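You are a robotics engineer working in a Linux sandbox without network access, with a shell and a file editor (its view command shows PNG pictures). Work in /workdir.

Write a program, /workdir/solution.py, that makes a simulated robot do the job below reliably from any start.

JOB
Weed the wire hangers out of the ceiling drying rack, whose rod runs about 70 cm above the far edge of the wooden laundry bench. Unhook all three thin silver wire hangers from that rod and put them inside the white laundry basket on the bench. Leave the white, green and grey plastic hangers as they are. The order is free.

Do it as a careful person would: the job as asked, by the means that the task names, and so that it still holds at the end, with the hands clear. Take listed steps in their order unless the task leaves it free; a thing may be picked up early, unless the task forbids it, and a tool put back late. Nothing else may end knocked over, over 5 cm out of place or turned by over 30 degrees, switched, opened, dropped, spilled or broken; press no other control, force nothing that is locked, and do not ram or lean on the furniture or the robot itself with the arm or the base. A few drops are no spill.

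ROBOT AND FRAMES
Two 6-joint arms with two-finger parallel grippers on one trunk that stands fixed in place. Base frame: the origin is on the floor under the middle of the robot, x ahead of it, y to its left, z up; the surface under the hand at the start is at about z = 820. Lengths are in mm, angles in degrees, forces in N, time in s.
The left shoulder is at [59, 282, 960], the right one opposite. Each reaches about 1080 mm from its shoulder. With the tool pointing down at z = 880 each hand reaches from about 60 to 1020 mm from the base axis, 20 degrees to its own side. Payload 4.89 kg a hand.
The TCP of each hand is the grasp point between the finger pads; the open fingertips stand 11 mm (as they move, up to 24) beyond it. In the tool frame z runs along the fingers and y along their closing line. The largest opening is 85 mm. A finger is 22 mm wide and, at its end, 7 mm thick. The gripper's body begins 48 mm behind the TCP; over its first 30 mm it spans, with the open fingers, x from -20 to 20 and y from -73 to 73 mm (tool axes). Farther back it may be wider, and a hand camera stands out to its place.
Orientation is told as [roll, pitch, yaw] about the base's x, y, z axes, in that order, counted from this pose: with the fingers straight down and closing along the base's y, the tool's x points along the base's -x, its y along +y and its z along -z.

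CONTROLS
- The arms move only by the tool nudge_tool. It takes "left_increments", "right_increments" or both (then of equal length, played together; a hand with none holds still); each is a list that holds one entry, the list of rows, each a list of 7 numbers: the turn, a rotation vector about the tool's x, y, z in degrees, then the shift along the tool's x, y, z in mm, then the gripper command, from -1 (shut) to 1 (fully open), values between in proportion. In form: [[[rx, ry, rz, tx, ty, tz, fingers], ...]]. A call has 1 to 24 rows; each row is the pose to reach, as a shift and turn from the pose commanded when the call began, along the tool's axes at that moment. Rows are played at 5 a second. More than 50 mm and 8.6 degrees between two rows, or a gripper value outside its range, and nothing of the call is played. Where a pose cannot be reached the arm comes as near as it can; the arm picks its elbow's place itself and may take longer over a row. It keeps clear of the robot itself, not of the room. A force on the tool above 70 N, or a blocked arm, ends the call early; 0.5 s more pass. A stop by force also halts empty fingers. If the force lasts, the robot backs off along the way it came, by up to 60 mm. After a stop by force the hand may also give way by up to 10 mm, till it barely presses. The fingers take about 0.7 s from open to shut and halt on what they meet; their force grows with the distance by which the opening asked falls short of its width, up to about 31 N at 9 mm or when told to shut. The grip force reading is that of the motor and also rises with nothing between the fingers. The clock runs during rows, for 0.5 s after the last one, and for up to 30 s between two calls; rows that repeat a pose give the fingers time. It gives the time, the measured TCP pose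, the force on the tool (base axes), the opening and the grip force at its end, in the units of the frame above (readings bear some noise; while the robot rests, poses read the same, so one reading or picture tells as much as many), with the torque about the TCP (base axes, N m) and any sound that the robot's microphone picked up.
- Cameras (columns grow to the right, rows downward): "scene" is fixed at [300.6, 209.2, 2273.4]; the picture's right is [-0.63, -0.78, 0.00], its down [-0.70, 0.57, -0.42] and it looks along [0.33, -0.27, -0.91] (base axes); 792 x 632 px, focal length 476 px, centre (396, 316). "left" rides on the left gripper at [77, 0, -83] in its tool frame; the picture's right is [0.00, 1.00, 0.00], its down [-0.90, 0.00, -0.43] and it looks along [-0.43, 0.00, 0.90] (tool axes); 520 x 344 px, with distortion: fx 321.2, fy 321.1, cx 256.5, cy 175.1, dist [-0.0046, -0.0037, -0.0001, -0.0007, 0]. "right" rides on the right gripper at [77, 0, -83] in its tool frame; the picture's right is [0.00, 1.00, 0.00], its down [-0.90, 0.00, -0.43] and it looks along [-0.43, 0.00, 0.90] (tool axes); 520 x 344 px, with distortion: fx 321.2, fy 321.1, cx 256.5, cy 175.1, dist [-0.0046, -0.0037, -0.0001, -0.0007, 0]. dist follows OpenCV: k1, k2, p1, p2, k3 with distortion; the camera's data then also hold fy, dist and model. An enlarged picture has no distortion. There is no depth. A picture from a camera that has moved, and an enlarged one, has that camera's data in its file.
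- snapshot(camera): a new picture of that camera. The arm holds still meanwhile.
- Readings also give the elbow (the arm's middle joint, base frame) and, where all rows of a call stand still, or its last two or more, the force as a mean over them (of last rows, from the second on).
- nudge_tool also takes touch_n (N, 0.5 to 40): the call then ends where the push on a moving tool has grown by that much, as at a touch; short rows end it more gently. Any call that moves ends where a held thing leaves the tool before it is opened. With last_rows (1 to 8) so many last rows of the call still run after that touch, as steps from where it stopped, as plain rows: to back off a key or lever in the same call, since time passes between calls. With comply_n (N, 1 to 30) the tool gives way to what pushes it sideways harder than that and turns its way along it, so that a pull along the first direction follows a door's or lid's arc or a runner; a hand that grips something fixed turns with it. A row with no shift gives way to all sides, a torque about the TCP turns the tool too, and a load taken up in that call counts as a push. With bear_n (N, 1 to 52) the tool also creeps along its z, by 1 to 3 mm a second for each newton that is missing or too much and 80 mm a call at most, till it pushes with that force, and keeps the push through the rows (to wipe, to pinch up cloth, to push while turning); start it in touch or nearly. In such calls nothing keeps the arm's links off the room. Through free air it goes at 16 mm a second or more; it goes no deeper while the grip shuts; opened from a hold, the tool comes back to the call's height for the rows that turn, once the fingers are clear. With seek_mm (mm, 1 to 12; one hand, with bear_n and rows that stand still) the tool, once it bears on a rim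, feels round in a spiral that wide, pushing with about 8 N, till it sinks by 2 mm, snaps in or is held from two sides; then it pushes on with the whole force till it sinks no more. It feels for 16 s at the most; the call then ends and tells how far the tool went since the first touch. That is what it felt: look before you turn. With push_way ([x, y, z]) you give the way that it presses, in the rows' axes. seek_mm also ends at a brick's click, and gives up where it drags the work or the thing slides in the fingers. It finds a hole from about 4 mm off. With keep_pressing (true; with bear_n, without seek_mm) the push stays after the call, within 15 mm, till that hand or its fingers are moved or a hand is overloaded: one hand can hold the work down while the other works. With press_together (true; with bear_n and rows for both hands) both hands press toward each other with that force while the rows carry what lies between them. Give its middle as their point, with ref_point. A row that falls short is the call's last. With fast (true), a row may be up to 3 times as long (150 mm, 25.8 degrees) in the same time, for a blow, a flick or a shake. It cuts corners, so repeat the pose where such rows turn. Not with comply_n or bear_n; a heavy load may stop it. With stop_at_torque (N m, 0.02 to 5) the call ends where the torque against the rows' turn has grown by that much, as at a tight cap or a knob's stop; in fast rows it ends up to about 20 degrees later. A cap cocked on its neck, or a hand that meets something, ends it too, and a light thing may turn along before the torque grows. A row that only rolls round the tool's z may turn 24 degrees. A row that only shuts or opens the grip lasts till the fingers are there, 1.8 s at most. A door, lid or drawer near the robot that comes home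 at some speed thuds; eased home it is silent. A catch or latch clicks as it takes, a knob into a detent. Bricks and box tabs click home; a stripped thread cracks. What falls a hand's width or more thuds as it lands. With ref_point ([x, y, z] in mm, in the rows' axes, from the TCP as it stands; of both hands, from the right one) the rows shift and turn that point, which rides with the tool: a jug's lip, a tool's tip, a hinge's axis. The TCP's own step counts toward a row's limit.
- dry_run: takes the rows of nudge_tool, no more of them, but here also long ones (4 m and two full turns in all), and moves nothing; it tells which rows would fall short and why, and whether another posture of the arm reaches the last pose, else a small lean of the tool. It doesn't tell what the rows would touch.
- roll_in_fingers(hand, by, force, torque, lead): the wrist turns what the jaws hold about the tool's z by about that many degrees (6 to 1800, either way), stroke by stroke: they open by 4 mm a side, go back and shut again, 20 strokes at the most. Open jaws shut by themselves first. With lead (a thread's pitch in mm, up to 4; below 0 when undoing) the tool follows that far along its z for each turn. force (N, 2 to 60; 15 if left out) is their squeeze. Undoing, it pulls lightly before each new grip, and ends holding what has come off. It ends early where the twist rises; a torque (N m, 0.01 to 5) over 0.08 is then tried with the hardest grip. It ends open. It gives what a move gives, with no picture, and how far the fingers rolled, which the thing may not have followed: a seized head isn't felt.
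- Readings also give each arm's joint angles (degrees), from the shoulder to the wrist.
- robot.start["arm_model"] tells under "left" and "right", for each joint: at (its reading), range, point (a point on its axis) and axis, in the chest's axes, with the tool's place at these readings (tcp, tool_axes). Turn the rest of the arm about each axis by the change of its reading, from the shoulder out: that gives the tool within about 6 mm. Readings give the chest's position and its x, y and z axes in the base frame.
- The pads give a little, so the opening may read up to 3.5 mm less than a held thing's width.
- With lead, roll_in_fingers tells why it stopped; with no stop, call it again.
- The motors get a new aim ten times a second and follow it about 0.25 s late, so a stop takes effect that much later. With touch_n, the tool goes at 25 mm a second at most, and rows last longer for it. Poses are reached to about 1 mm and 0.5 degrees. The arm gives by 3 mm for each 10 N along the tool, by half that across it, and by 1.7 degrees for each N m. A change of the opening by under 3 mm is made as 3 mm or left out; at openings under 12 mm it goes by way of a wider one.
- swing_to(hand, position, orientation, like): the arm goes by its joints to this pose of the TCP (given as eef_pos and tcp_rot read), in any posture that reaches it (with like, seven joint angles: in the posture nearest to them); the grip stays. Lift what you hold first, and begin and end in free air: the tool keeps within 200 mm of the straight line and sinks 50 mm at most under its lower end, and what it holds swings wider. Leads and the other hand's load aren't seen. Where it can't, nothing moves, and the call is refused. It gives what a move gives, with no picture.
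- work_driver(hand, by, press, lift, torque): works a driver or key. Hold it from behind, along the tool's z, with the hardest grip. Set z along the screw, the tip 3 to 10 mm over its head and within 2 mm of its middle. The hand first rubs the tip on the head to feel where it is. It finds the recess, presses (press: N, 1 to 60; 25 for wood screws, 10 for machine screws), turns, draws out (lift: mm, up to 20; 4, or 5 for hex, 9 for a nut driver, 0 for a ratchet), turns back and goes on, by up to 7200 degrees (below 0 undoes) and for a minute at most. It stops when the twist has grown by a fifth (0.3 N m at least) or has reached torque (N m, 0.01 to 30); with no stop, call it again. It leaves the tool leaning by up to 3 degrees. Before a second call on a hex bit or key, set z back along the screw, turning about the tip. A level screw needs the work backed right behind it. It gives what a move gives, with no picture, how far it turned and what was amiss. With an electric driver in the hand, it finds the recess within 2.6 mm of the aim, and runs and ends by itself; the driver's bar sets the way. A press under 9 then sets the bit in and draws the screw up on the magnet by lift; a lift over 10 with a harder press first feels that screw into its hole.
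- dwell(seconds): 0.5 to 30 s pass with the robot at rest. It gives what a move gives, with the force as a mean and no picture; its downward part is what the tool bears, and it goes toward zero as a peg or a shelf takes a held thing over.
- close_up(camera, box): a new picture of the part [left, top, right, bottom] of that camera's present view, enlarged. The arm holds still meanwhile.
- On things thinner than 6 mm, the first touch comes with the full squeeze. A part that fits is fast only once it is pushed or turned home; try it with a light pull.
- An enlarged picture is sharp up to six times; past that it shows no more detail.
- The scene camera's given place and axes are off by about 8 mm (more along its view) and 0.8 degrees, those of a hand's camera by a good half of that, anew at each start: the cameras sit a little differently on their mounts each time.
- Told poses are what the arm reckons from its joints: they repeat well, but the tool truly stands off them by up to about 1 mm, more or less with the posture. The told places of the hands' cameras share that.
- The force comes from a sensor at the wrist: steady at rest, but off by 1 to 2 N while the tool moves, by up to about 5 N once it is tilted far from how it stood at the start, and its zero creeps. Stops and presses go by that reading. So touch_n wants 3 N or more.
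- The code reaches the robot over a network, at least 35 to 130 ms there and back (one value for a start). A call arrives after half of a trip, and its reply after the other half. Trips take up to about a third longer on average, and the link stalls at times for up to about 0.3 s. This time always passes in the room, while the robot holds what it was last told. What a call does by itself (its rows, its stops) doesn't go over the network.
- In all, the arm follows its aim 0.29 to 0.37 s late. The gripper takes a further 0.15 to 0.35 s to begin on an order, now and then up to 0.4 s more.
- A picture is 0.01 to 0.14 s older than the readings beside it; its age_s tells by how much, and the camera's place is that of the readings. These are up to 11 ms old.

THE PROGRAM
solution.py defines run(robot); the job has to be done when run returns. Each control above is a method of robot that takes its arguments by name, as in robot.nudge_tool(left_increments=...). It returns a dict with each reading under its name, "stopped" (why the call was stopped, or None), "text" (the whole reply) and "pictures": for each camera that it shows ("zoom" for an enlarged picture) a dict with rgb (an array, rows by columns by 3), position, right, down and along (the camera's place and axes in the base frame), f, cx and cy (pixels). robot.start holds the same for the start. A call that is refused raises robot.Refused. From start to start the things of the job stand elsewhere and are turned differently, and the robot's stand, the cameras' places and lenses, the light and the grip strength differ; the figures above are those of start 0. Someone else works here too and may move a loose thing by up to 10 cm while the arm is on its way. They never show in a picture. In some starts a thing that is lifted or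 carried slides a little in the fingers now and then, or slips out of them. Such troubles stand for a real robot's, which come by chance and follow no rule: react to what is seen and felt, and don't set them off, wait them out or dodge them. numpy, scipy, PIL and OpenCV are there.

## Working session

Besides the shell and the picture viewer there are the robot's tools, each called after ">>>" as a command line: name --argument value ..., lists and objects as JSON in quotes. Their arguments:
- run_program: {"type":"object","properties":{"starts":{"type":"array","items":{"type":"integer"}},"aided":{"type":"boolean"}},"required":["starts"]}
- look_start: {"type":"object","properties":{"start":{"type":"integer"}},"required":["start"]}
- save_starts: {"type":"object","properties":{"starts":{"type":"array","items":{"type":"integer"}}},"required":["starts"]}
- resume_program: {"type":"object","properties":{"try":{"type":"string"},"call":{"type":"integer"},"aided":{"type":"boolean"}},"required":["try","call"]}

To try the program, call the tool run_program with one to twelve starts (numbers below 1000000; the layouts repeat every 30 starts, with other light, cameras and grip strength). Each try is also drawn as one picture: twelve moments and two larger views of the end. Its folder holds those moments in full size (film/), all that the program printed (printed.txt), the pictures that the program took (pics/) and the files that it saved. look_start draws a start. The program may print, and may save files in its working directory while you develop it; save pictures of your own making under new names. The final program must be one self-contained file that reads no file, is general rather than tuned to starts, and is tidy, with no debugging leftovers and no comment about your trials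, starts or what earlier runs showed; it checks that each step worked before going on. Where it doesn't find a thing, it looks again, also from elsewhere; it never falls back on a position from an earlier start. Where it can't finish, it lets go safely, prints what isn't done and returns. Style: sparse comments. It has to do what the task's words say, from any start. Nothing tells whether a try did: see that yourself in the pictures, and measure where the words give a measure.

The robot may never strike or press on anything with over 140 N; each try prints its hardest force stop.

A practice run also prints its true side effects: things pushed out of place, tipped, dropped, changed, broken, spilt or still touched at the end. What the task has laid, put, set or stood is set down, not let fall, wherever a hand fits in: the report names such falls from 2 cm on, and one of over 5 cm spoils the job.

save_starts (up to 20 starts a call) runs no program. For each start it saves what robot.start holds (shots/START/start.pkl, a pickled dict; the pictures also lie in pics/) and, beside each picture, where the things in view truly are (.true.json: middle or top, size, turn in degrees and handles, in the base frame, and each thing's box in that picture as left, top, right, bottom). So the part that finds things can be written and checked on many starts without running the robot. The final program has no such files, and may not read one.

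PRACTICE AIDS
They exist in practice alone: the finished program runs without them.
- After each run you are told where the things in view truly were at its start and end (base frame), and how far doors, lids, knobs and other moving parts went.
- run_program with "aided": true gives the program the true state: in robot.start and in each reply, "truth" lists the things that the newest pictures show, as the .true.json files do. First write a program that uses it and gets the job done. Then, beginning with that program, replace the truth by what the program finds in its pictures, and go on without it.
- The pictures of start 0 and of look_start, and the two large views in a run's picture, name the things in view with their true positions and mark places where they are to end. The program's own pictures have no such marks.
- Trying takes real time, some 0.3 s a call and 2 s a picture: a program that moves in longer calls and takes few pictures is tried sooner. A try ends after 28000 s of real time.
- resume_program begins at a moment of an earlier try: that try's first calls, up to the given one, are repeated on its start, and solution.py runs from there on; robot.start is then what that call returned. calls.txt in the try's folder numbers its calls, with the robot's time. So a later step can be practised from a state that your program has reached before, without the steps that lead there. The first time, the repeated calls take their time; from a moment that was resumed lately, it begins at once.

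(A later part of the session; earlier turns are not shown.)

```bash
cd /workdir; mkdir -p v; cat > mont.py <<'E'
import sys
from PIL import Image, ImageDraw
def mont(files,out,cols=3,scale=1.0,labels=None):
    ims=[Image.open(f).convert('RGB') if isinstance(f,str) else Image.fromarray(f) for f in files]
    w=max(i.width for i in ims);h=max(i.height for i in ims)
    w=int(w*scale);h=int(h*scale)
    rows=(len(ims)+cols-1)//cols
    M=Image.new('RGB',(w*cols,h*rows))
    for k,i in enumerate(ims):
        i=i.resize((int(i.width*scale),int(i.height*scale)),Image.LANCZOS)
        ImageDraw.Draw(i).text((3,3),str(labels[k]) if labels else (files[k][-32:] if isinstance(files[k],str) else str(k)),fill=(255,255,0))
        M.paste(i,(w*(k%cols),h*(k//cols)))
    M.save(out)
if __name__=='__main__':
    mont(sys.argv[4:],sys.argv[1],int(sys.argv[2]),float(sys.argv[3]))
E
python3 mont.py v/a.png 3 0.8 shots/{1,2,3,4,7,10}/pics/000_scene.png; python3 mont.py v/b.png 3 0.8 shots/{11,12,14,15,18,19}/pics/000_scene.png
```

```text
(no output)
```

View /workdir/v/a.png

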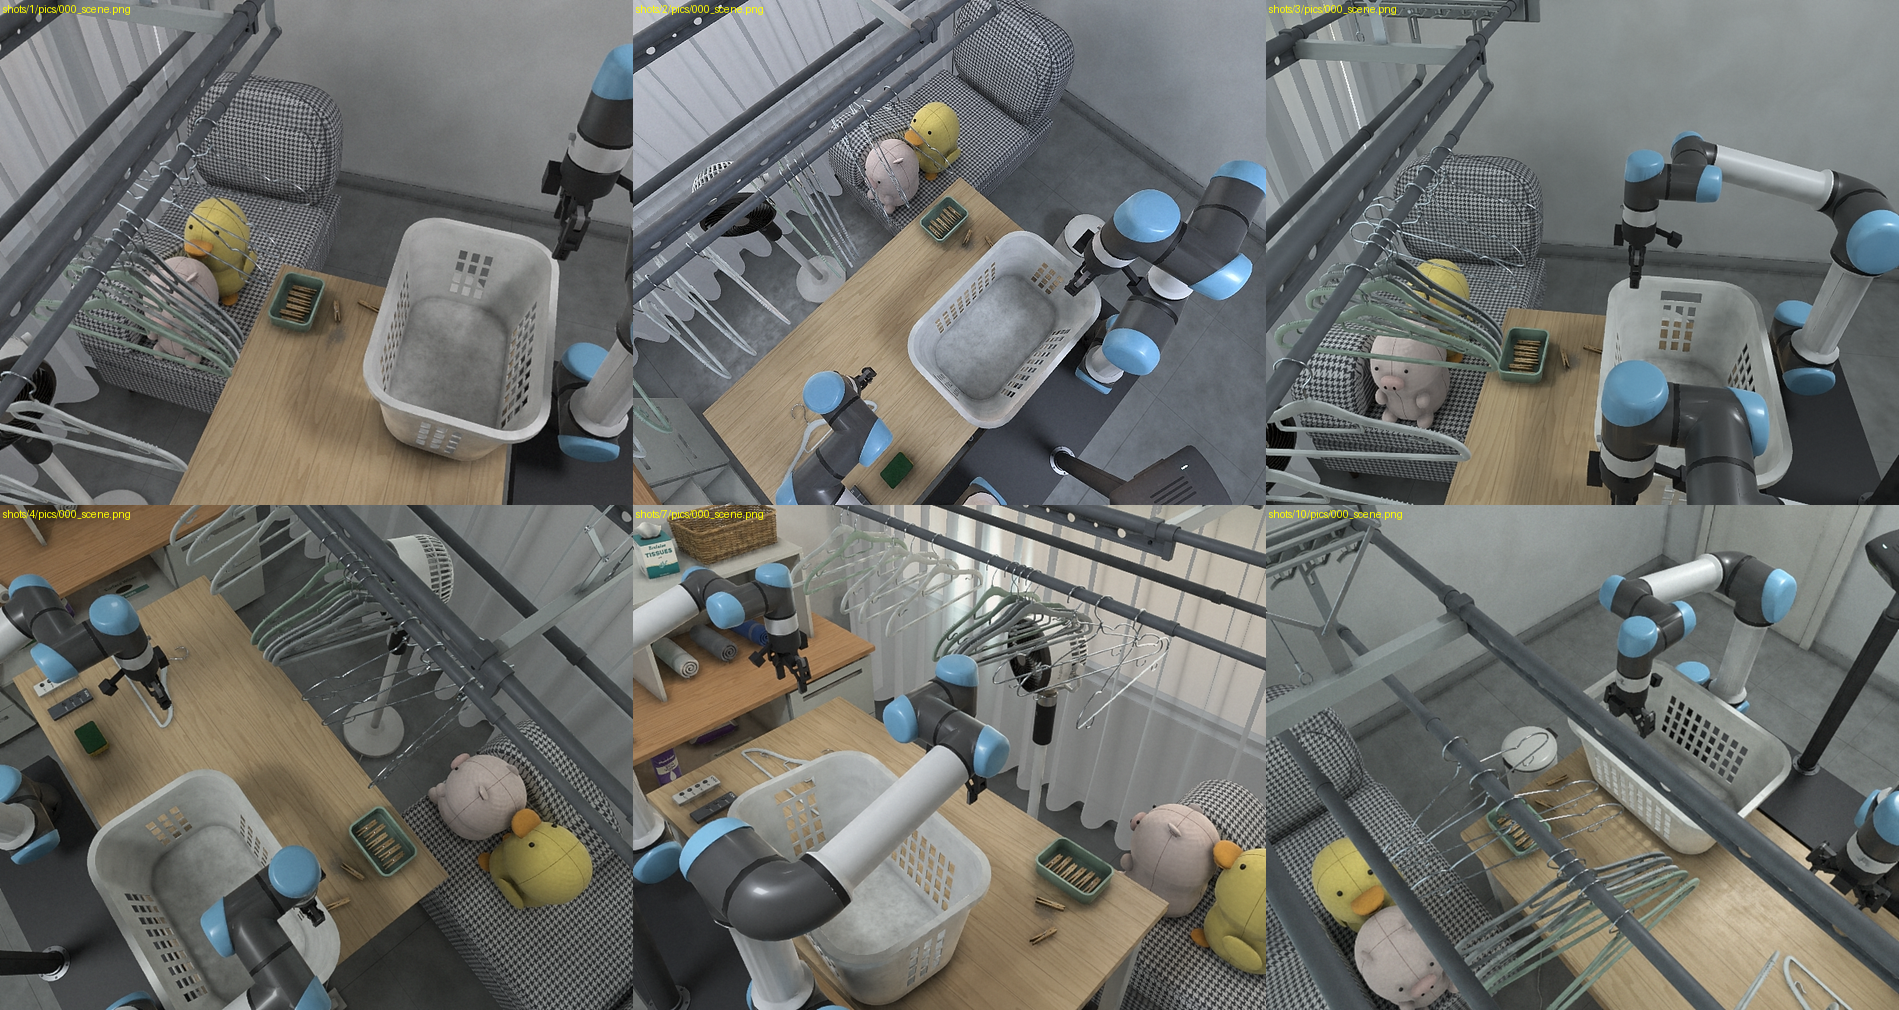

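View /workdir/v/b.png

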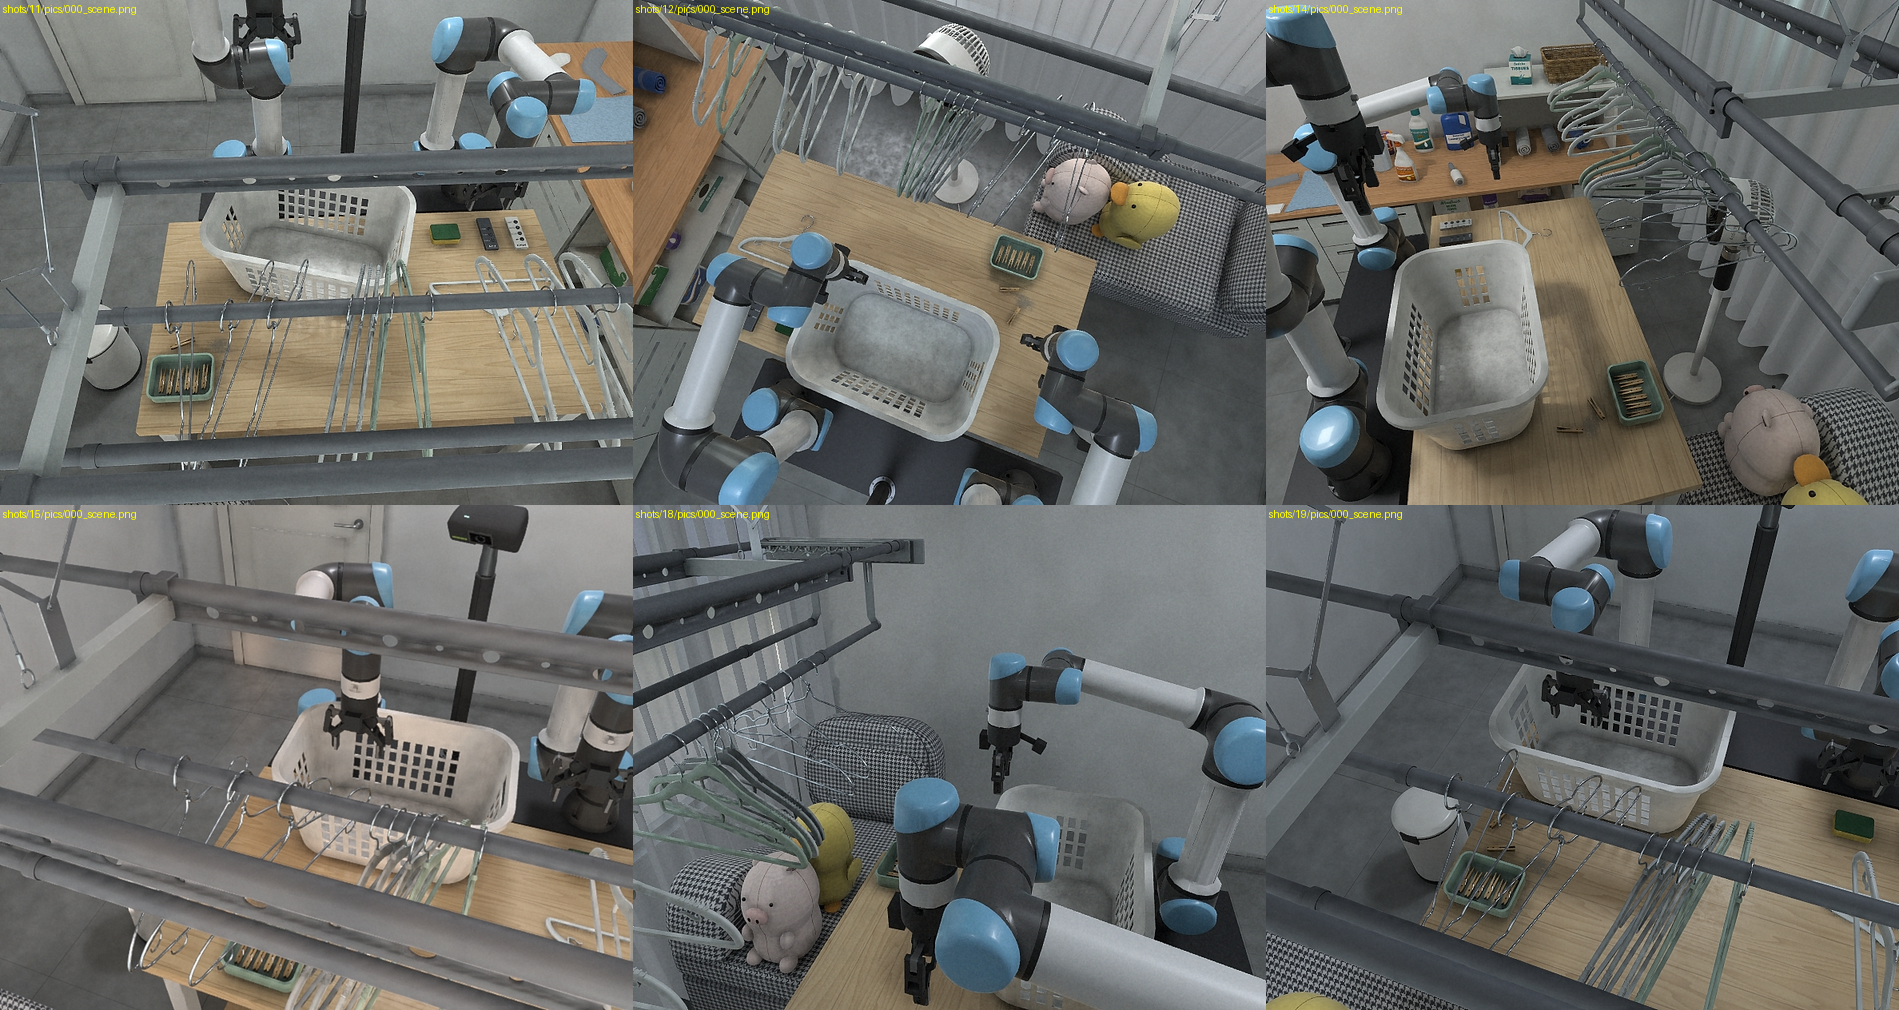

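```bash
cd /workdir; python3 -c "
import pickle,json
for s in range(30):
    T={}
    for c in ('scene','left','right'):
        for x in json.load(open(f'shots/{s}/pics/000_{c}.true.json'))['things']:
            T[(x['name'],tuple(x['centre']))]=x
    d=pickle.load(open(f'shots/{s}/start.pkl','rb'))
    w=[(int(x['centre'][0]),int(x['centre'][1]),int(x['centre'][2]),int(x['yaw'])) for x in T.values() if x['name']=='wire hanger']
    b=[(x['centre'][:2],x['yaw']) for x in T.values() if 'laundry' in x['name']]
    print(s,w,b,[round(v) for v in d['left_eef_pos']],[round(v) for v in d['right_eef_pos']],d['right_tcp_rot'],d['left_tcp_rot'],d['pictures']['right']['f'],d['pictures']['right']['rgb'].shape[:2],d['pictures']['scene']['rgb'].shape[:2], 'dist' in d['pictures']['scene'])
for s in (1,2,9,15,21,22):
    d=pickle.load(open(f'shots/{s}/start.pkl','rb'))
    print(d['right_joint angles'], {a:b for a,b in d['pictures']['right'].items() if a!='rgb'})
"; python3 -c "import cv2,scipy,numpy;print(cv2.__version__,scipy.__version__,numpy.__version__)"; python3 -V; pip list 2>/dev/null | head -40
```

```text
0 [(940, -297, 1409, 4), (940, -210, 1409, 163), (940, -141, 1409, -17)] [([530.0, -51.0], -12.0)] [513, 282, 1230] [513, -282, 1230] [0.0, 0.0, 0.0] [0.0, 0.0, 0.0] 321.2 (344, 520) (632, 792) False
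1 [(940, -397, 1409, 4), (940, -310, 1409, 163), (940, -241, 1409, -17)] [([357.0, -420.0], 89.0)] [513, 283, 1229] [274, -274, 1518] [-0.1, 0.2, 0.2] [0.0, 0.0, 0.1] 321.2 (344, 520) (632, 792) False
2 [(940, -297, 1409, 4), (940, -211, 1409, 163), (940, -141, 1409, -17)] [([357.0, -157.0], 90.0)] [513, 282, 1229] [297, -248, 1519] [0.1, 0.0, 0.1] [0.0, 0.0, 0.0] 321.2 (344, 520) (632, 792) False
3 [(940, -297, 1409, 4), (940, -210, 1409, 163), (940, -141, 1409, -17)] [([380.0, -149.0], -90.0)] [513, 282, 1230] [512, -282, 1230] [0.0, -0.1, 0.0] [0.0, 0.0, 0.0] 321.2 (344, 520) (632, 792) False
4 [(940, -197, 1409, 4), (940, -110, 1409, 163), (940, -41, 1409, -17)] [([358.0, -160.0], -90.0)] [512, 282, 1230] [514, -282, 1230] [0.0, 0.0, 0.0] [0.0, 0.0, -0.1] 321.2 (344, 520) (632, 792) False
5 [(940, -297, 1409, 4), (940, -211, 1409, 163), (940, -141, 1409, -17)] [([356.0, -250.0], -90.0)] [513, 282, 1229] [288, -259, 1519] [0.0, 0.0, 0.0] [0.0, 0.0, 0.0] 321.2 (344, 520) (632, 792) False
6 [(940, -297, 1409, 4), (940, -211, 1409, 163), (940, -141, 1409, -17)] [([380.0, -164.0], -90.0)] [512, 282, 1229] [285, -264, 1518] [-0.1, 0.1, -0.1] [0.0, 0.0, 0.0] 321.2 (344, 520) (632, 792) False
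7 [(940, -397, 1409, 4), (940, -310, 1409, 163), (940, -241, 1409, -17)] [([352.0, -135.0], 83.0)] [513, 282, 1229] [513, -282, 1230] [0.0, 0.0, 0.0] [0.0, 0.0, 0.0] 321.2 (344, 520) (632, 792) False
8 [(940, -297, 1409, 4), (940, -210, 1409, 163), (940, -141, 1409, -17)] [([380.0, -213.0], -90.0)] [513, 282, 1230] [513, -283, 1230] [0.0, 0.0, 0.0] [0.0, 0.0, 0.0] 321.2 (344, 520) (632, 792) False
9 [(940, -197, 1409, 4), (940, -110, 1409, 163), (940, -41, 1409, -17)] [([380.0, -89.0], -90.0)] [513, 282, 1230] [383, -282, 1229] [0.0, 0.0, -0.1] [0.0, 0.0, 0.0] 321.2 (344, 520) (632, 792) False
10 [(940, -297, 1409, 4), (940, -210, 1409, 163), (940, -141, 1409, -17)] [([344.0, -250.0], -90.0)] [512, 282, 1230] [513, -282, 1230] [0.0, 0.0, 0.0] [0.0, 0.0, 0.0] 321.2 (344, 520) (632, 792) False
11 [(940, -397, 1409, 4), (940, -311, 1409, 163), (940, -241, 1409, -17)] [([407.0, -162.0], 74.0)] [513, 282, 1229] [299, -248, 1518] [0.0, 0.0, -0.1] [0.0, 0.1, 0.0] 321.2 (344, 520) (632, 792) False
12 [(940, -197, 1409, 4), (940, -110, 1409, 163), (940, -41, 1409, -17)] [([374.0, 107.0], -91.0)] [513, 282, 1229] [513, -282, 1230] [0.1, -0.1, -0.1] [0.0, 0.0, 0.0] 321.2 (344, 520) (632, 792) False
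13 [(940, -297, 1409, 4), (940, -210, 1409, 163), (940, -141, 1409, -17)] [([380.0, -176.0], -90.0)] [513, 282, 1230] [513, -282, 1230] [0.0, -0.1, -0.1] [0.0, -0.2, 0.1] 321.2 (344, 520) (632, 792) False
14 [(940, -397, 1409, 4), (940, -311, 1409, 163), (940, -241, 1409, -17)] [([380.0, -201.0], -90.0)] [513, 282, 1229] [289, -258, 1518] [0.0, 0.1, 0.0] [0.0, 0.0, 0.0] 321.2 (344, 520) (632, 792) False
15 [(940, -297, 1409, 4), (940, -210, 1409, 163), (940, -141, 1409, -17)] [([336.0, -110.0], 92.0)] [513, 282, 1230] [498, -170, 1229] [0.0, 0.2, 0.0] [0.0, -0.1, 0.0] 321.2 (344, 520) (632, 792) False
16 [(940, -397, 1409, 4), (940, -311, 1409, 163), (940, -241, 1409, -17)] [([380.0, -195.0], -90.0)] [512, 282, 1229] [293, -254, 1519] [0.1, -0.1, 0.1] [0.0, 0.0, 0.0] 321.2 (344, 520) (632, 792) False
17 [(940, -197, 1409, 4), (940, -110, 1409, 163), (940, -41, 1409, -17)] [([407.0, -154.0], -92.0)] [513, 282, 1229] [513, -282, 1230] [0.0, 0.0, 0.0] [0.1, 0.1, 0.0] 321.2 (344, 520) (632, 792) False
18 [(940, -197, 1409, 4), (940, -110, 1409, 163), (940, -41, 1409, -17)] [([352.0, -234.0], 88.0)] [513, 282, 1229] [512, -282, 1229] [0.0, 0.0, 0.0] [0.1, 0.0, -0.1] 321.2 (344, 520) (632, 792) False
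19 [(940, -297, 1409, 4), (940, -210, 1409, 163), (940, -141, 1409, -17)] [([342.0, -250.0], -90.0)] [513, 282, 1230] [512, -282, 1230] [0.0, -0.1, 0.0] [0.0, 0.0, 0.0] 321.2 (344, 520) (632, 792) False
20 [(940, -397, 1409, 4), (940, -311, 1409, 163), (940, -241, 1409, -17)] [([380.0, -205.0], -90.0)] [513, 282, 1229] [273, -276, 1519] [0.0, -0.2, -0.1] [0.0, 0.0, 0.0] 321.2 (344, 520) (632, 792) False
21 [(940, -297, 1409, 4), (940, -210, 1409, 163), (940, -141, 1409, -17)] [([380.0, -145.0], -90.0)] [513, 282, 1230] [513, -282, 1229] [0.0, 0.1, -0.1] [0.0, -0.1, -0.1] 321.2 (344, 520) (632, 792) False
22 [(940, -297, 1409, 4), (940, -210, 1409, 163), (940, -141, 1409, -17)] [([380.0, -122.0], -90.0)] [513, 282, 1229] [512, -282, 1229] [-0.1, 0.2, 0.0] [0.0, 0.0, 0.0] 321.2 (344, 520) (632, 792) False
23 [(940, -247, 1409, 4), (940, -160, 1409, 163), (940, -91, 1409, -17)] [([362.0, -127.0], 90.0)] [513, 282, 1230] [513, -282, 1229] [0.0, 0.1, 0.0] [0.0, 0.0, 0.0] 321.2 (344, 520) (632, 792) False
24 [(940, -297, 1409, 4), (940, -210, 1409, 163), (940, -141, 1409, -17)] [([337.0, -250.0], -90.0)] [513, 282, 1230] [512, -282, 1229] [-0.1, 0.1, 0.1] [0.0, 0.0, 0.0] 321.2 (344, 520) (632, 792) False
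25 [(940, -197, 1409, 4), (940, -110, 1409, 163), (940, -41, 1409, -17)] [([380.0, -111.0], -90.0)] [513, 282, 1230] [513, -282, 1229] [0.0, 0.1, 0.0] [-0.2, 0.0, -0.1] 321.2 (344, 520) (632, 792) False
26 [(940, -397, 1409, 4), (940, -311, 1409, 163), (940, -241, 1409, -17)] [([380.0, -204.0], -90.0)] [513, 282, 1229] [270, -279, 1518] [0.0, 0.0, 0.0] [0.0, 0.0, 0.0] 321.2 (344, 520) (632, 792) False
27 [(940, -197, 1409, 4), (940, -110, 1409, 163), (940, -41, 1409, -17)] [([380.0, -182.0], -90.0)] [513, 283, 1230] [512, -282, 1230] [-0.1, 0.0, 0.0] [0.0, -0.1, 0.2] 321.2 (344, 520) (632, 792) False
28 [(940, -197, 1409, 4), (940, -110, 1409, 163), (940, -41, 1409, -17)] [([380.0, -182.0], -90.0)] [513, 282, 1230] [513, -282, 1229] [0.0, 0.0, 0.0] [0.0, -0.1, 0.0] 321.2 (344, 520) (632, 792) False
29 [(940, -197, 1409, 4), (940, -110, 1409, 163), (940, -41, 1409, -17)] [([380.0, -182.0], -90.0)] [513, 282, 1229] [513, -282, 1229] [0.0, 0.0, 0.0] [0.0, 0.0, 0.0] 321.2 (344, 520) (632, 792) False
[3.4, 1.5, 0.0, 15.2, 16.4, 90.1, 3.1] {'position': array([ 198.3, -273.9, 1601.1]), 'right': array([-0.0035,  1.    , -0.0024]), 'down': array([0.9037, 0.0042, 0.4282]), 'along': array([ 4.282e-01, -6.000e-04, -9.037e-01]), 'f': 321.2, 'cx': 256.5, 'cy': 175.1, 'fy': 321.1, 'dist': array([-0.0046, -0.0037, -0.0001, -0.0007,  0.    ]), 'model': 'radial', 'age_s': 0.119}
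[8.6, 9.4, 0.0, 3.9, 13.4, 89.9, 8.5] {'position': array([ 220.5, -248.8, 1601.4]), 'right': array([3.0e-04, 1.0e+00, 4.3e-03]), 'down': array([ 0.9022, -0.0021,  0.4312]), 'along': array([ 0.4312,  0.0038, -0.9022]), 'f': 321.2, 'cx': 256.5, 'cy': 175.1, 'fy': 321.1, 'dist': array([-0.0046, -0.0037, -0.0001, -0.0007,  0.    ]), 'model': 'radial', 'age_s': 0.034}
[0.7, -20.7, 0.0, 93.8, 73.1, 90.0, 0.7] {'position': array([ 306.5, -282.1, 1312. ]), 'right': array([0.0015, 1.    , 0.0012]), 'down': array([ 0.9026, -0.0019,  0.4305]), 'along': array([ 4.305e-01,  5.000e-04, -9.026e-01]), 'f': 321.2, 'cx': 256.5, 'cy': 175.1, 'fy': 321.1, 'dist': array([-0.0046, -0.0037, -0.0001, -0.0007,  0.    ]), 'model': 'radial', 'age_s': 0.11}
[14.3, 0.7, 0.0, 76.7, 77.2, 89.9, 14.3] {'position': array([ 422.2, -169.8, 1311.9]), 'right': array([-9.e-04,  1.e+00, -1.e-04]), 'down': array([9.037e-01, 9.000e-04, 4.281e-01]), 'along': array([ 4.281e-01,  3.000e-04, -9.037e-01]), 'f': 321.2, 'cx': 256.5, 'cy': 175.1, 'fy': 321.1, 'dist': array([-0.0046, -0.0037, -0.0001, -0.0007,  0.    ]), 'model': 'radial', 'age_s': 0.031}
[0.5, -3.8, 0.0, 80.9, 77.1, 90.0, 0.6] {'position': array([ 436.6, -282.2, 1311.9]), 'right': array([9.0e-04, 1.0e+00, 1.3e-03]), 'down': array([ 0.9024, -0.0013,  0.4309]), 'along': array([ 4.309e-01,  8.000e-04, -9.024e-01]), 'f': 321.2, 'cx': 256.5, 'cy': 175.1, 'fy': 321.1, 'dist': array([-0.0046, -0.0037, -0.0001, -0.0007,  0.    ]), 'model': 'radial', 'age_s': 0.052}
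[0.5, -3.8, 0.0, 81.0, 77.0, 90.1, 0.5] {'position': array([ 435.4, -282.1, 1311.9]), 'right': array([ 0.   ,  1.   , -0.001]), 'down': array([9.032e-01, 4.000e-04, 4.291e-01]), 'along': array([ 4.291e-01, -9.000e-04, -9.032e-01]), 'f': 321.2, 'cx': 256.5, 'cy': 175.1, 'fy': 321.1, 'dist': array([-0.0046, -0.0037, -0.0001, -0.0007,  0.    ]), 'model': 'radial', 'age_s': 0.036}
4.12.0 1.16.1 2.3.5
Python 3.13.15
```

```bash
cd /workdir; cat > base.py <<'E'
import numpy as np
import cv2
from scipy.spatial.transform import Rotation as Rot

DOWN = np.diag([-1.0, 1.0, -1.0])
UP = np.array([0.0, 0.0, 1.0])


def unit(v):
    v = np.asarray(v, float)
    return v / np.linalg.norm(v)


def turn(axis, deg):
    return Rot.from_rotvec(unit(axis) * np.radians(deg)).as_matrix()


def frame(z, x_like):
    z = unit(z)
    y = unit(np.cross(z, x_like))
    return np.column_stack([np.cross(y, z), y, z])


def heading(az, el=0.0):
    a, e = np.radians(az), np.radians(el)
    return np.array([np.cos(a) * np.cos(e), np.sin(a) * np.cos(e), np.sin(e)])


class Kin:
    def __init__(self, start, side):
        m = start["arm_model"][side]
        self.at = np.array(m["at"], float)
        self.range = np.array(m["range"], float)
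        C, c = np.array(start["chest axes"], float).T, np.array(start["chest position"], float)
        self.point = np.array(m["point"], float) @ C.T + c
        self.axis = np.array(m["axis"], float) @ C.T
        self.tcp = C @ np.array(m["tcp"], float) + c
        self.axes = C @ np.array(m["tool_axes"], float).T

    def forward(self, q):
        turns = Rot.from_rotvec(self.axis * np.radians(q - self.at)[:, None]).as_matrix()
        R, t = np.eye(3), np.zeros(3)
        points, axes = [], []
        for p, a, T in zip(self.point, self.axis, turns):
            points.append(R @ p + t)
            axes.append(R @ a)
            t = t + R @ (p - T @ p)
            R = R @ T
        return R @ self.tcp + t, R @ self.axes, np.array(points), np.array(axes)

    def inverse(self, p, R, q):
        q = np.array(q, float)
        for _ in range(60):
            p1, R1, points, axes = self.forward(q)
            err = np.r_[p - p1, 200 * Rot.from_matrix(R @ R1.T).as_rotvec()]
            if np.linalg.norm(err) < 0.5:
                return q
            J = np.vstack([np.cross(axes, p1 - points).T, 200 * axes.T])
            dq = np.degrees(np.linalg.solve(J.T @ J + 25 * np.eye(7), J.T @ err))
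            q = np.clip(q + dq * min(1, 15 / np.abs(dq).max()), *self.range.T)
        return None


class Arm:
    def __init__(self, robot, side):
        self.robot, self.side = robot, side
        self.kin = Kin(robot.start, side)
        self.take(robot.start)
        self.grip = 1.0 if self.width > 10 else -1.0

    def take(self, r):
        s = self.side
        self.last = r
        self.p = np.array(r[s + "_eef_pos"], float)
        self.R = Rot.from_euler("xyz", r[s + "_tcp_rot"], degrees=True).as_matrix() @ DOWN
        self.q = np.array(r[s + "_joint angles"], float)
        self.width = r[s + "_grip_width"]
        self.force = np.array(r[s + "_contact_force"], float)
        return r

    def play(self, poses, **kw):
        rows = [[*Rot.from_matrix(self.R.T @ R).as_rotvec(degrees=True), *(self.R.T @ (p - self.p)), self.grip] for p, R in poses]
        rows = [[float(v) for v in row] for row in rows]
        return self.take(self.robot.nudge_tool(**{self.side + "_increments": [rows]}, **kw))

    def move(self, *goals, mm=40.0, deg=7.5, **kw):
        poses = line((self.p, self.R), goals, mm, deg)
        for k in range(0, len(poses), 24):
            r = self.play(poses[k:k + 24], **kw)
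            if r["stopped"]:
                print("STOP", r["stopped"])
                return False
        return True

    def fingers(self, opening, rows=1):
        self.grip = float(np.clip(opening / 42.5 - 1, -1, 1))
        self.play([(self.p, self.R)] * rows)


def line(start, goals, mm, deg):
    poses = []
    p0, R0 = start
    for p1, R1 in goals:
        p1 = np.asarray(p1, float)
        w = Rot.from_matrix(R0.T @ R1).as_rotvec()
        n = int(max(1, np.ceil(np.linalg.norm(p1 - p0) / mm), np.ceil(np.degrees(np.linalg.norm(w)) / deg)))
        poses += [(p0 + (p1 - p0) * k / n, R0 @ Rot.from_rotvec(w * k / n).as_matrix()) for k in range(1, n + 1)]
        p0, R0 = p1, R1
    return poses
E
cat > t1.py <<'E'
from base import *
import pickle
np.set_printoptions(precision=0,suppress=True,linewidth=150)
d=pickle.load(open('shots/3/start.pkl','rb'))
k=Kin(d,'right')
def reach(p,R):
    q=k.at
    for pp,RR in line((k.tcp,k.axes),[((680,-350,1350),frame([1,0,0],-UP)),(p,R)],40,7):
        q=k.inverse(pp,RR,q)
        if q is None: return None
    return q
for y in (-397,-240,-41):
  for el in (0,15,30):
    for az in (0,15,30,45,60,75):
        q=reach((940,y,1470),frame(heading(az,el),-UP))
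        print(y,el,az,q)
E
python3 t1.py
```

```text
-397 0 0 [-10.  34.   0.  48. 172.  80.  -0.]
-397 0 15 [-15.  35.   0.  45. 171.  60.  -0.]
-397 0 30 [-20.  42.   0.  35. 166.  40.  -0.]
-397 0 45 None
-397 0 60 None
-397 0 75 None
-397 15 0 [-10.  39.   0.  48. 192.  80.   3.]
-397 15 15 [-15.  41.   0.  44. 192.  61.   9.]
-397 15 30 [-19.  50.   0.  28. 190.  43.  17.]
-397 15 45 None
-397 15 60 None
-397 15 75 None
-397 30 0 [-10.  48.   0.  39. 208.  82.   5.]
-397 30 15 [-14.  51.   0.  34. 208.  65.  16.]
-397 30 30 None
-397 30 45 None
-397 30 60 None
-397 30 75 None
-240 0 0 [  4.  39.   0.  40. 169.  94.  -0.]
-240 0 15 [ -1.  37.   0.  42. 169.  74.  -0.]
-240 0 30 [ -6.  41.   0.  36. 167.  54.  -0.]
-240 0 45 [-10.  51.   0.  17. 158.  35.  -0.]
-240 0 60 None
-240 0 75 None
-240 15 0 [  4.  44.   0.  40. 189.  94.  -1.]
-240 15 15 [ -1.  43.   0.  42. 190.  74.   4.]
-240 15 30 [ -6.  47.   0.  34. 189.  55.  11.]
-240 15 45 None
-240 15 60 None
-240 15 75 None
-240 30 0 [  4.  54.   0.  29. 203.  93.  -2.]
-240 30 15 [ -1.  53.   0.  31. 204.  76.   8.]
-240 30 30 [ -5.  59.   0.  17. 202.  60.  19.]
-240 30 45 None
-240 30 60 None
-240 30 75 None
-41 0 0 None
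-41 0 15 None
-41 0 30 [ 10.  57.   0.   5. 153.  70.  -0.]
-41 0 45 None
-41 0 60 None
-41 0 75 None
-41 15 0 None
-41 15 15 None
-41 15 30 None
-41 15 45 None
-41 15 60 None
-41 15 75 None
-41 30 0 None
-41 30 15 None
-41 30 30 None
-41 30 45 None
-41 30 60 None
-41 30 75 None
```

```bash
cd /workdir; cat > e1.py <<'E'

import pickle
CAM_AT = np.array([77.0, 0.0, -83.0])
def eye_pose(eye, target, up=-UP):
    C = frame(np.subtract(target, eye), up)
    R = C @ turn([0, 1, 0], 25.5)
    return np.asarray(eye, float) - R @ CAM_AT, R

def run(robot):
    a = Arm(robot, "right")
    out = []
    for eye, tgt in [((500, -300, 1300), (940, -230, 1420)), ((600, -480, 1330), (900, -260, 1400)), ((720, -600, 1360), (900, -280, 1400)), ((800,-620,1380),(920,-297,1410))]:
        p, R = eye_pose(eye, tgt)
        a.move((p, R)); a.move((p, R))
        print(p, a.p, a.q)
        r = robot.snapshot(camera="right")
        print(r["text"], list(r.keys()))
        out.append(r)
        for box in ([130, 86, 390, 258],):
            r = robot.close_up(camera="right", box=box)
            print(r["text"], {k: (v.shape if k=='rgb' else v) for k, v in r["pictures"]["zoom"].items()})
            out.append(r)
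    for box in ([0,0,520,344],[200,40,330,170],[260,100,520,320]):
        r = robot.close_up(camera="right", box=box)
        print(r["text"], {k: (v.shape if k=='rgb' else v) for k, v in r["pictures"]["zoom"].items()})
        out.append(r)
    print(a.last["text"], list(a.last.keys()), list(a.last["pictures"].keys()))
    pickle.dump(out, open("e1.pkl", "wb"))
E
cat base.py e1.py > solution.py; python3 -c "
from solution import *
d=pickle.load(open('shots/3/start.pkl','rb'))
k=Kin(d,'right');q=k.at;cur=(k.tcp,k.axes)
for eye, tgt in [((500, -300, 1300), (940, -230, 1420)), ((600, -480, 1330), (900, -260, 1400)), ((720, -600, 1360), (900, -280, 1400)), ((800,-620,1380),(920,-297,1410))]:
    g=eye_pose(eye,tgt)
    for p,R in line(cur,[g],40,7): q=k.inverse(p,R,q)
    cur=g;print(g[0],q.round(), g[1]@[-.43,0,.9], unit(np.subtract(tgt,eye)))
"
```

```text
[ 594.37674644 -284.98551761 1360.70910187] [ -7. -17.   0. 116. 178.  74.  -3.] [0.95099457 0.15129459 0.26003706] [0.95359693 0.1517086  0.26007189]
[ 680.6052553  -420.88947944 1383.16708735] [-35.  -3.   0.  95. 143.  24. -37.] [0.79037717 0.57960993 0.18508446] [0.79249797 0.58116518 0.18491619]
[ 770.87496017 -509.55562637 1405.27199695] [ -37.   31.    0.   28.   38.   21. -113.] [0.48609822 0.86417461 0.10867737] [0.48737732 0.86644858 0.10830607]
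numpy/linalg/_linalg.py:2431: RuntimeWarning: invalid value encountered in det
  r = _umath_linalg.det(a, signature=signature)
Traceback (most recent call last):
  File "<string>", line 7, in <module>
    for p,R in line(cur,[g],40,7): q=k.inverse(p,R,q)
                                     ~~~~~~~~~^^^^^^^
  File "/workdir/solution.py", line 55, in inverse
    err = np.r_[p - p1, 200 * Rot.from_matrix(R @ R1.T).as_rotvec()]
                              ~~~~~~~~~~~~~~~^^^^^^^^^^
  File "scipy/spatial/transform/_rotation.pyx", line 1159, in scipy.spatial.transform._rotation.Rotation.from_matrix
numpy.linalg.LinAlgError: SVD did not converge
```

>>> run_program --starts '[3]' --aided true

```text
start 3: the program ran to its end; ended at 13 s after 19 calls; force stops 0; side effects: basket was pushed out of place; basket is still touched; picture: runs/003_start3/film.png
truly, at the start (base frame, mm): wire hanger middle [940.0, -297.0, 1409.0], turned 4.0 degrees; laundry basket middle [380.0, -149.0, 955.0], turned -90.0 degrees; wire hanger middle [940.0, -210.0, 1409.0], turned 163.0 degrees; wire hanger middle [940.0, -141.0, 1409.0], turned -17.0 degrees; peg jaw middle [615.0, -391.0, 825.0], turned to -0.0 degrees (shut 0.0, open 16.0); clothes peg middle [609.0, -397.0, 825.0], turned -15.0 degrees; plastic hanger middle [940.0, 289.0, 1410.0], turned -175.0 degrees; clothes peg middle [692.0, -350.0, 825.0], turned -70.0 degrees
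truly, at the end (base frame, mm): wire hanger middle [940.0, -297.0, 1409.0], turned 4.0 degrees; laundry basket middle [441.0, -149.0, 955.0], turned -76.0 degrees; wire hanger middle [940.0, -210.0, 1409.0], turned 163.0 degrees; wire hanger middle [940.0, -141.0, 1409.0], turned -17.0 degrees; sock clip middle [894.0, -597.0, 1702.0], turned to -0.0 degrees (shut 0.0, open 30.0); right rack extension middle [1035.0, -517.0, 1643.0], slid to 0.0 (shut -190.0, open 120.0); sock clip middle [951.0, -597.0, 1702.0], turned to -0.0 degrees (shut 0.0, open 30.0); sock clip middle [1007.0, -597.0, 1702.0], turned to -0.0 degrees (shut 0.0, open 30.0); sock clip middle [1063.0, -597.0, 1702.0], turned to -0.0 degrees (shut 0.0, open 30.0); plastic hanger middle [940.0, 289.0, 1410.0], turned -175.0 degrees
truly, parts that move: peg jaw turns from 0 (shut) to 16 (open) degrees: -0 at the start, -0 to -0 on the way, -0 at the end; sock clip turns from 0 (shut) to 30 (open) degrees: -0 at the start, -0 to -0 on the way, -0 at the end; right rack extension slides from -190 (shut) to 120 (open) mm: 0 at the start, 0 to 0 on the way, 0 at the end; sock clip turns from 0 (shut) to 30 (open) degrees: -0 at the start, -0 to -0 on the way, -0 at the end; sock clip turns from 0 (shut) to 30 (open) degrees: -0 at the start, -0 to -0 on the way, -0 at the end; sock clip turns from 0 (shut) to 30 (open) degrees: -0 at the start, -0 to -0 on the way, -0 at the end; sock clip turns from 0 (shut) to 30 (open) degrees: -0 at the start, -0 to -0 on the way, -0 at the end
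.4532, 0.8854, 0.1033]), 'f': 641.7, 'cx': 252.6, 'cy': 179.3, 'age_s': 0.034, 'rgb': (347, 520, 3)}
0.99 times; it has an f, cx and cy of its own {'position': array([ 740.9, -603.8, 1363.6]), 'right': array([-0.8899,  0.4561, -0.0048]), 'down': array([-0.0513, -0.0897,  0.9946]), 'along': array([0.4532, 0.8854, 0.1033]), 'f': 318.7, 'cx': 255.8, 'cy': 176.3, 'age_s': 0.031, 'rgb': (347, 520, 3)}
2.66 times; it has an f, cx and cy of its own {'position': array([ 740.9, -603.8, 1363.6]), 'right': array([-0.8899,  0.4561, -0.0048]), 'down': array([-0.0514, -0.0897,  0.9946]), 'along': array([0.4532, 0.8854, 0.1033]), 'f': 855.5, 'cx': 237.0, 'cy': 360.2, 'age_s': 0.027, 'rgb': (347, 520, 3)}
1.56 times; it has an f, cx and cy of its own {'position': array([ 740.9, -603.8, 1363.6]), 'right': array([-0.8899,  0.4561, -0.0048]), 'down': array([-0.0514, -0.0897,  0.9946]), 'along': array([0.4532, 0.8854, 0.1033]), 'f': 502.2, 'cx': 100.5, 'cy': 118.1, 'age_s': 0.023, 'rgb': (347, 520, 3)}
time_s: 12.2
left_eef_pos: [512.6, 282.1, 1229.6]
left_tcp_rot: [0.0, 0.0, 0.0]
left_contact_force: [-0.4, 0.5, 0.0]
left_moment: [-0.08, -0.06, 0.0]
left_grip_width: 85.2
left_gripper_force: 0.1
left_joint angles: [0.5, -3.8, 0.0, 80.9, 77.1, 90.0, 0.5]
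left_elbow: [31.9, 413.1, 1384.1]
right_eef_pos: [788.1, -511.5, 1408.5]
right_tcp_rot: [-0.9, -70.5, 63.6]
right_contact_force: [0.3, 0.0, 1.7]
right_moment: [-0.21, 0.13, 0.07]
right_grip_width: 85.2
right_gripper_force: 0.0
right_joint angles: [-36.5, 44.2, 0.0, 3.3, 23.3, 21.5, -116.0]
right_elbow: [302.0, -590.0, 1265.1]
right hand out of reach, approached as far as the arm can: row 1 (row 1: joint 3 at its end (1 is at the shoulder); short by 25.0 mm and 3.0 degrees)
right joints allow a turn about the tool's z of: [290.0, -60.0]
the right upper arm leant on something, up to 6 N
chest position: [-0.1, 0.1, 960.0]
chest axes: [[1.0, 0.0, 0.0001], [0.0, 1.0, 0.0], [-0.0001, 0.0, 1.0]] ['stopped', 'text', 'time_s', 'left_eef_pos', 'left_tcp_rot', 'left_contact_force', 'left_moment', 'left_grip_width', 'left_gripper_force', 'left_joint angles', 'left_elbow', 'right_eef_pos', 'right_tcp_rot', 'right_contact_force', 'right_moment', 'right_grip_width', 'right_gripper_force', 'right_joint angles', 'right_elbow', 'right hand out of reach, approached as far as the arm can', "right joints allow a turn about the tool's z of", 'the right upper arm leant on something, up to 6 N', 'chest position', 'chest axes', 'truth', 'pictures'] []
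```

```bash
cd /workdir; ls -R runs/003_start3 | head -70; cat runs/003_start3/calls.txt | cut -c1-200
```

```text
runs/003_start3:
calls.txt
e1.pkl
film
film.png
pics
printed.txt
solution.py

runs/003_start3/film:
00_0s.png
01_0s.png
02_6s.png
03_6s.png
04_6s.png
05_6s.png
06_11s.png
07_11s.png
08_11s.png
09_11s.png
10_13s.png
11_13s.png

runs/003_start3/pics:
000_left.json
000_left.png
000_right.json
000_right.png
000_scene.json
000_scene.png
003_right.json
003_right.png
004_zoom.json
004_zoom.png
008_right.json
008_right.png
009_zoom.json
009_zoom.png
012_right.json
012_right.png
013_zoom.json
013_zoom.png
017_right.json
017_right.png
018_zoom.json
018_zoom.png
019_zoom.json
019_zoom.png
020_zoom.json
020_zoom.png
021_zoom.json
021_zoom.png
1 2.9 s nudge_tool
2 3.9 s nudge_tool
3 4.0 s snapshot
4 4.2 s close_up
5 5.9 s nudge_tool
6 6.9 s nudge_tool
7 7.0 s snapshot
8 7.1 s close_up
9 8.7 s nudge_tool
10 9.7 s nudge_tool
11 9.8 s snapshot
12 9.9 s close_up
13 11.2 s nudge_tool
14 12.2 s nudge_tool
15 12.5 s snapshot
16 12.6 s close_up
17 12.7 s close_up
18 12.9 s close_up
19 13.0 s close_up
```

View /workdir/runs/003_start3/film.png

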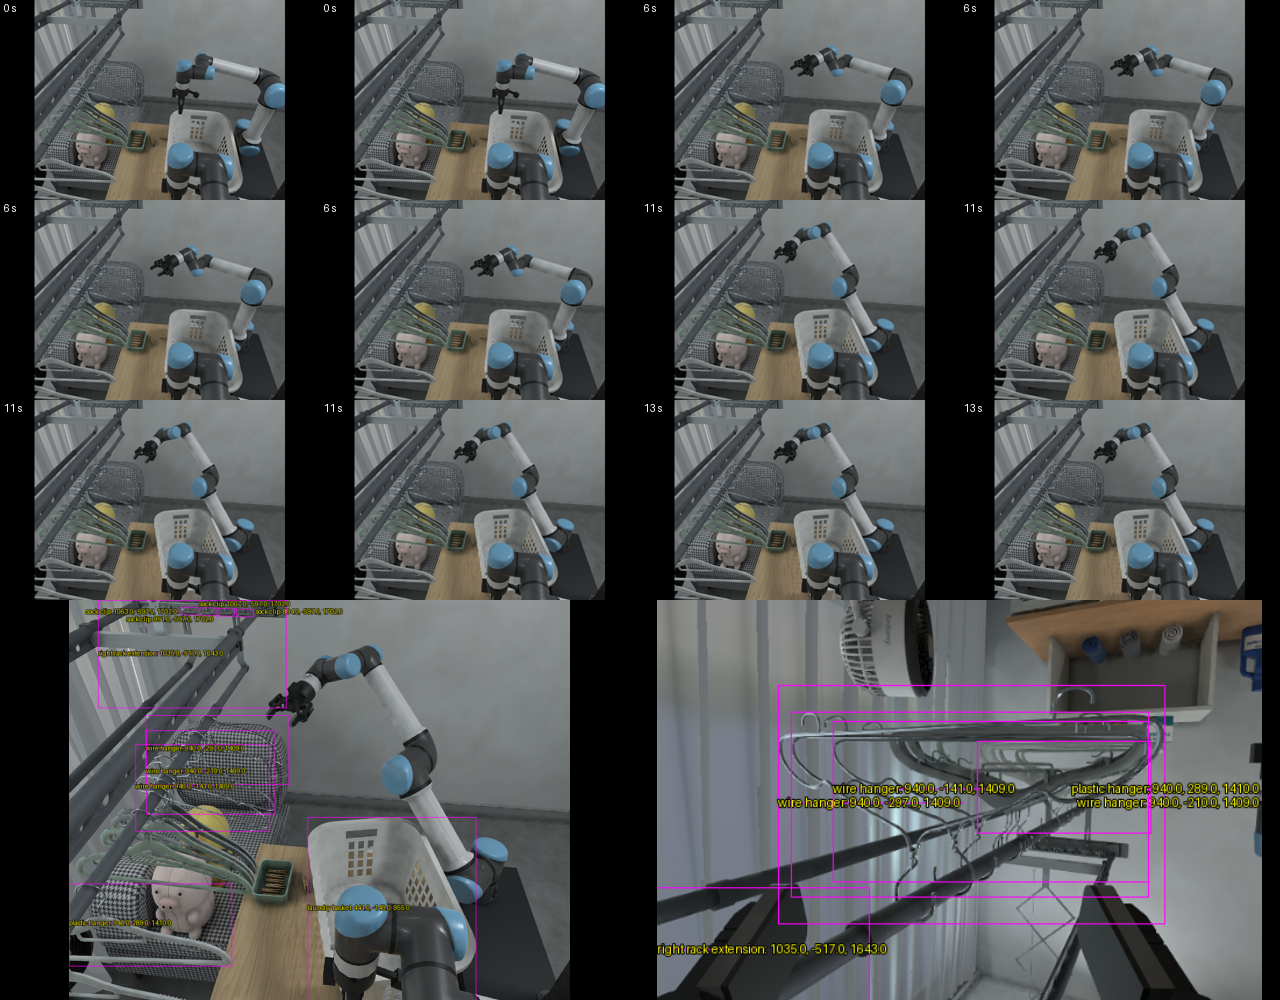

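```bash
cd /workdir; python3 -c "
from mont import *
import pickle
o=pickle.load(open('runs/003_start3/e1.pkl','rb'))
ims=[list(r['pictures'].values())[0]['rgb'][::-1,::-1].copy() for r in o]
mont([ims[i] for i in (0,1,2,3,4,5)],'v/a.png',2,1.7)
print(o[0]['truth'])
"
```

```text
[{'name': 'wire hanger', 'centre': [940.0, -297.0, 1409.0], 'size': [423.0, 4.0, 220.0], 'yaw': 4.0, 'tilt': 0, 'foot_top_z': [1299.0, 1519.0]}, {'name': 'laundry basket', 'centre': [380.0, -149.0, 955.0], 'size': [580.0, 390.0, 270.0], 'yaw': -90.0, 'tilt': 0, 'foot_top_z': [820.0, 1090.0], 'handles': [[380.0, 132.0, 1075.0], [380.0, -429.0, 1075.0]]}, {'name': 'wire hanger', 'centre': [940.0, -210.0, 1409.0], 'size': [423.0, 4.0, 220.0], 'yaw': 163.0, 'tilt': 0, 'foot_top_z': [1299.0, 1519.0]}, {'name': 'wire hanger', 'centre': [940.0, -141.0, 1409.0], 'size': [423.0, 4.0, 220.0], 'yaw': -17.0, 'tilt': 0, 'foot_top_z': [1299.0, 1519.0]}, {'name': 'plastic hanger', 'centre': [940.0, -21.0, 1410.0], 'size': [409.0, 6.0, 215.0], 'yaw': -16.0, 'tilt': 0, 'foot_top_z': [1303.0, 1518.0]}, {'name': 'plastic hanger', 'centre': [940.0, 289.0, 1410.0], 'size': [409.0, 6.0, 215.0], 'yaw': -175.0, 'tilt': 0, 'foot_top_z': [1303.0, 1518.0]}, {'name': 'plastic hanger', 'centre': [940.0, 0.0, 1410.0], 'size': [409.0, 6.0, 215.0], 'yaw': -15.0, 'tilt': 0, 'foot_top_z': [1303.0, 1518.0]}]
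```

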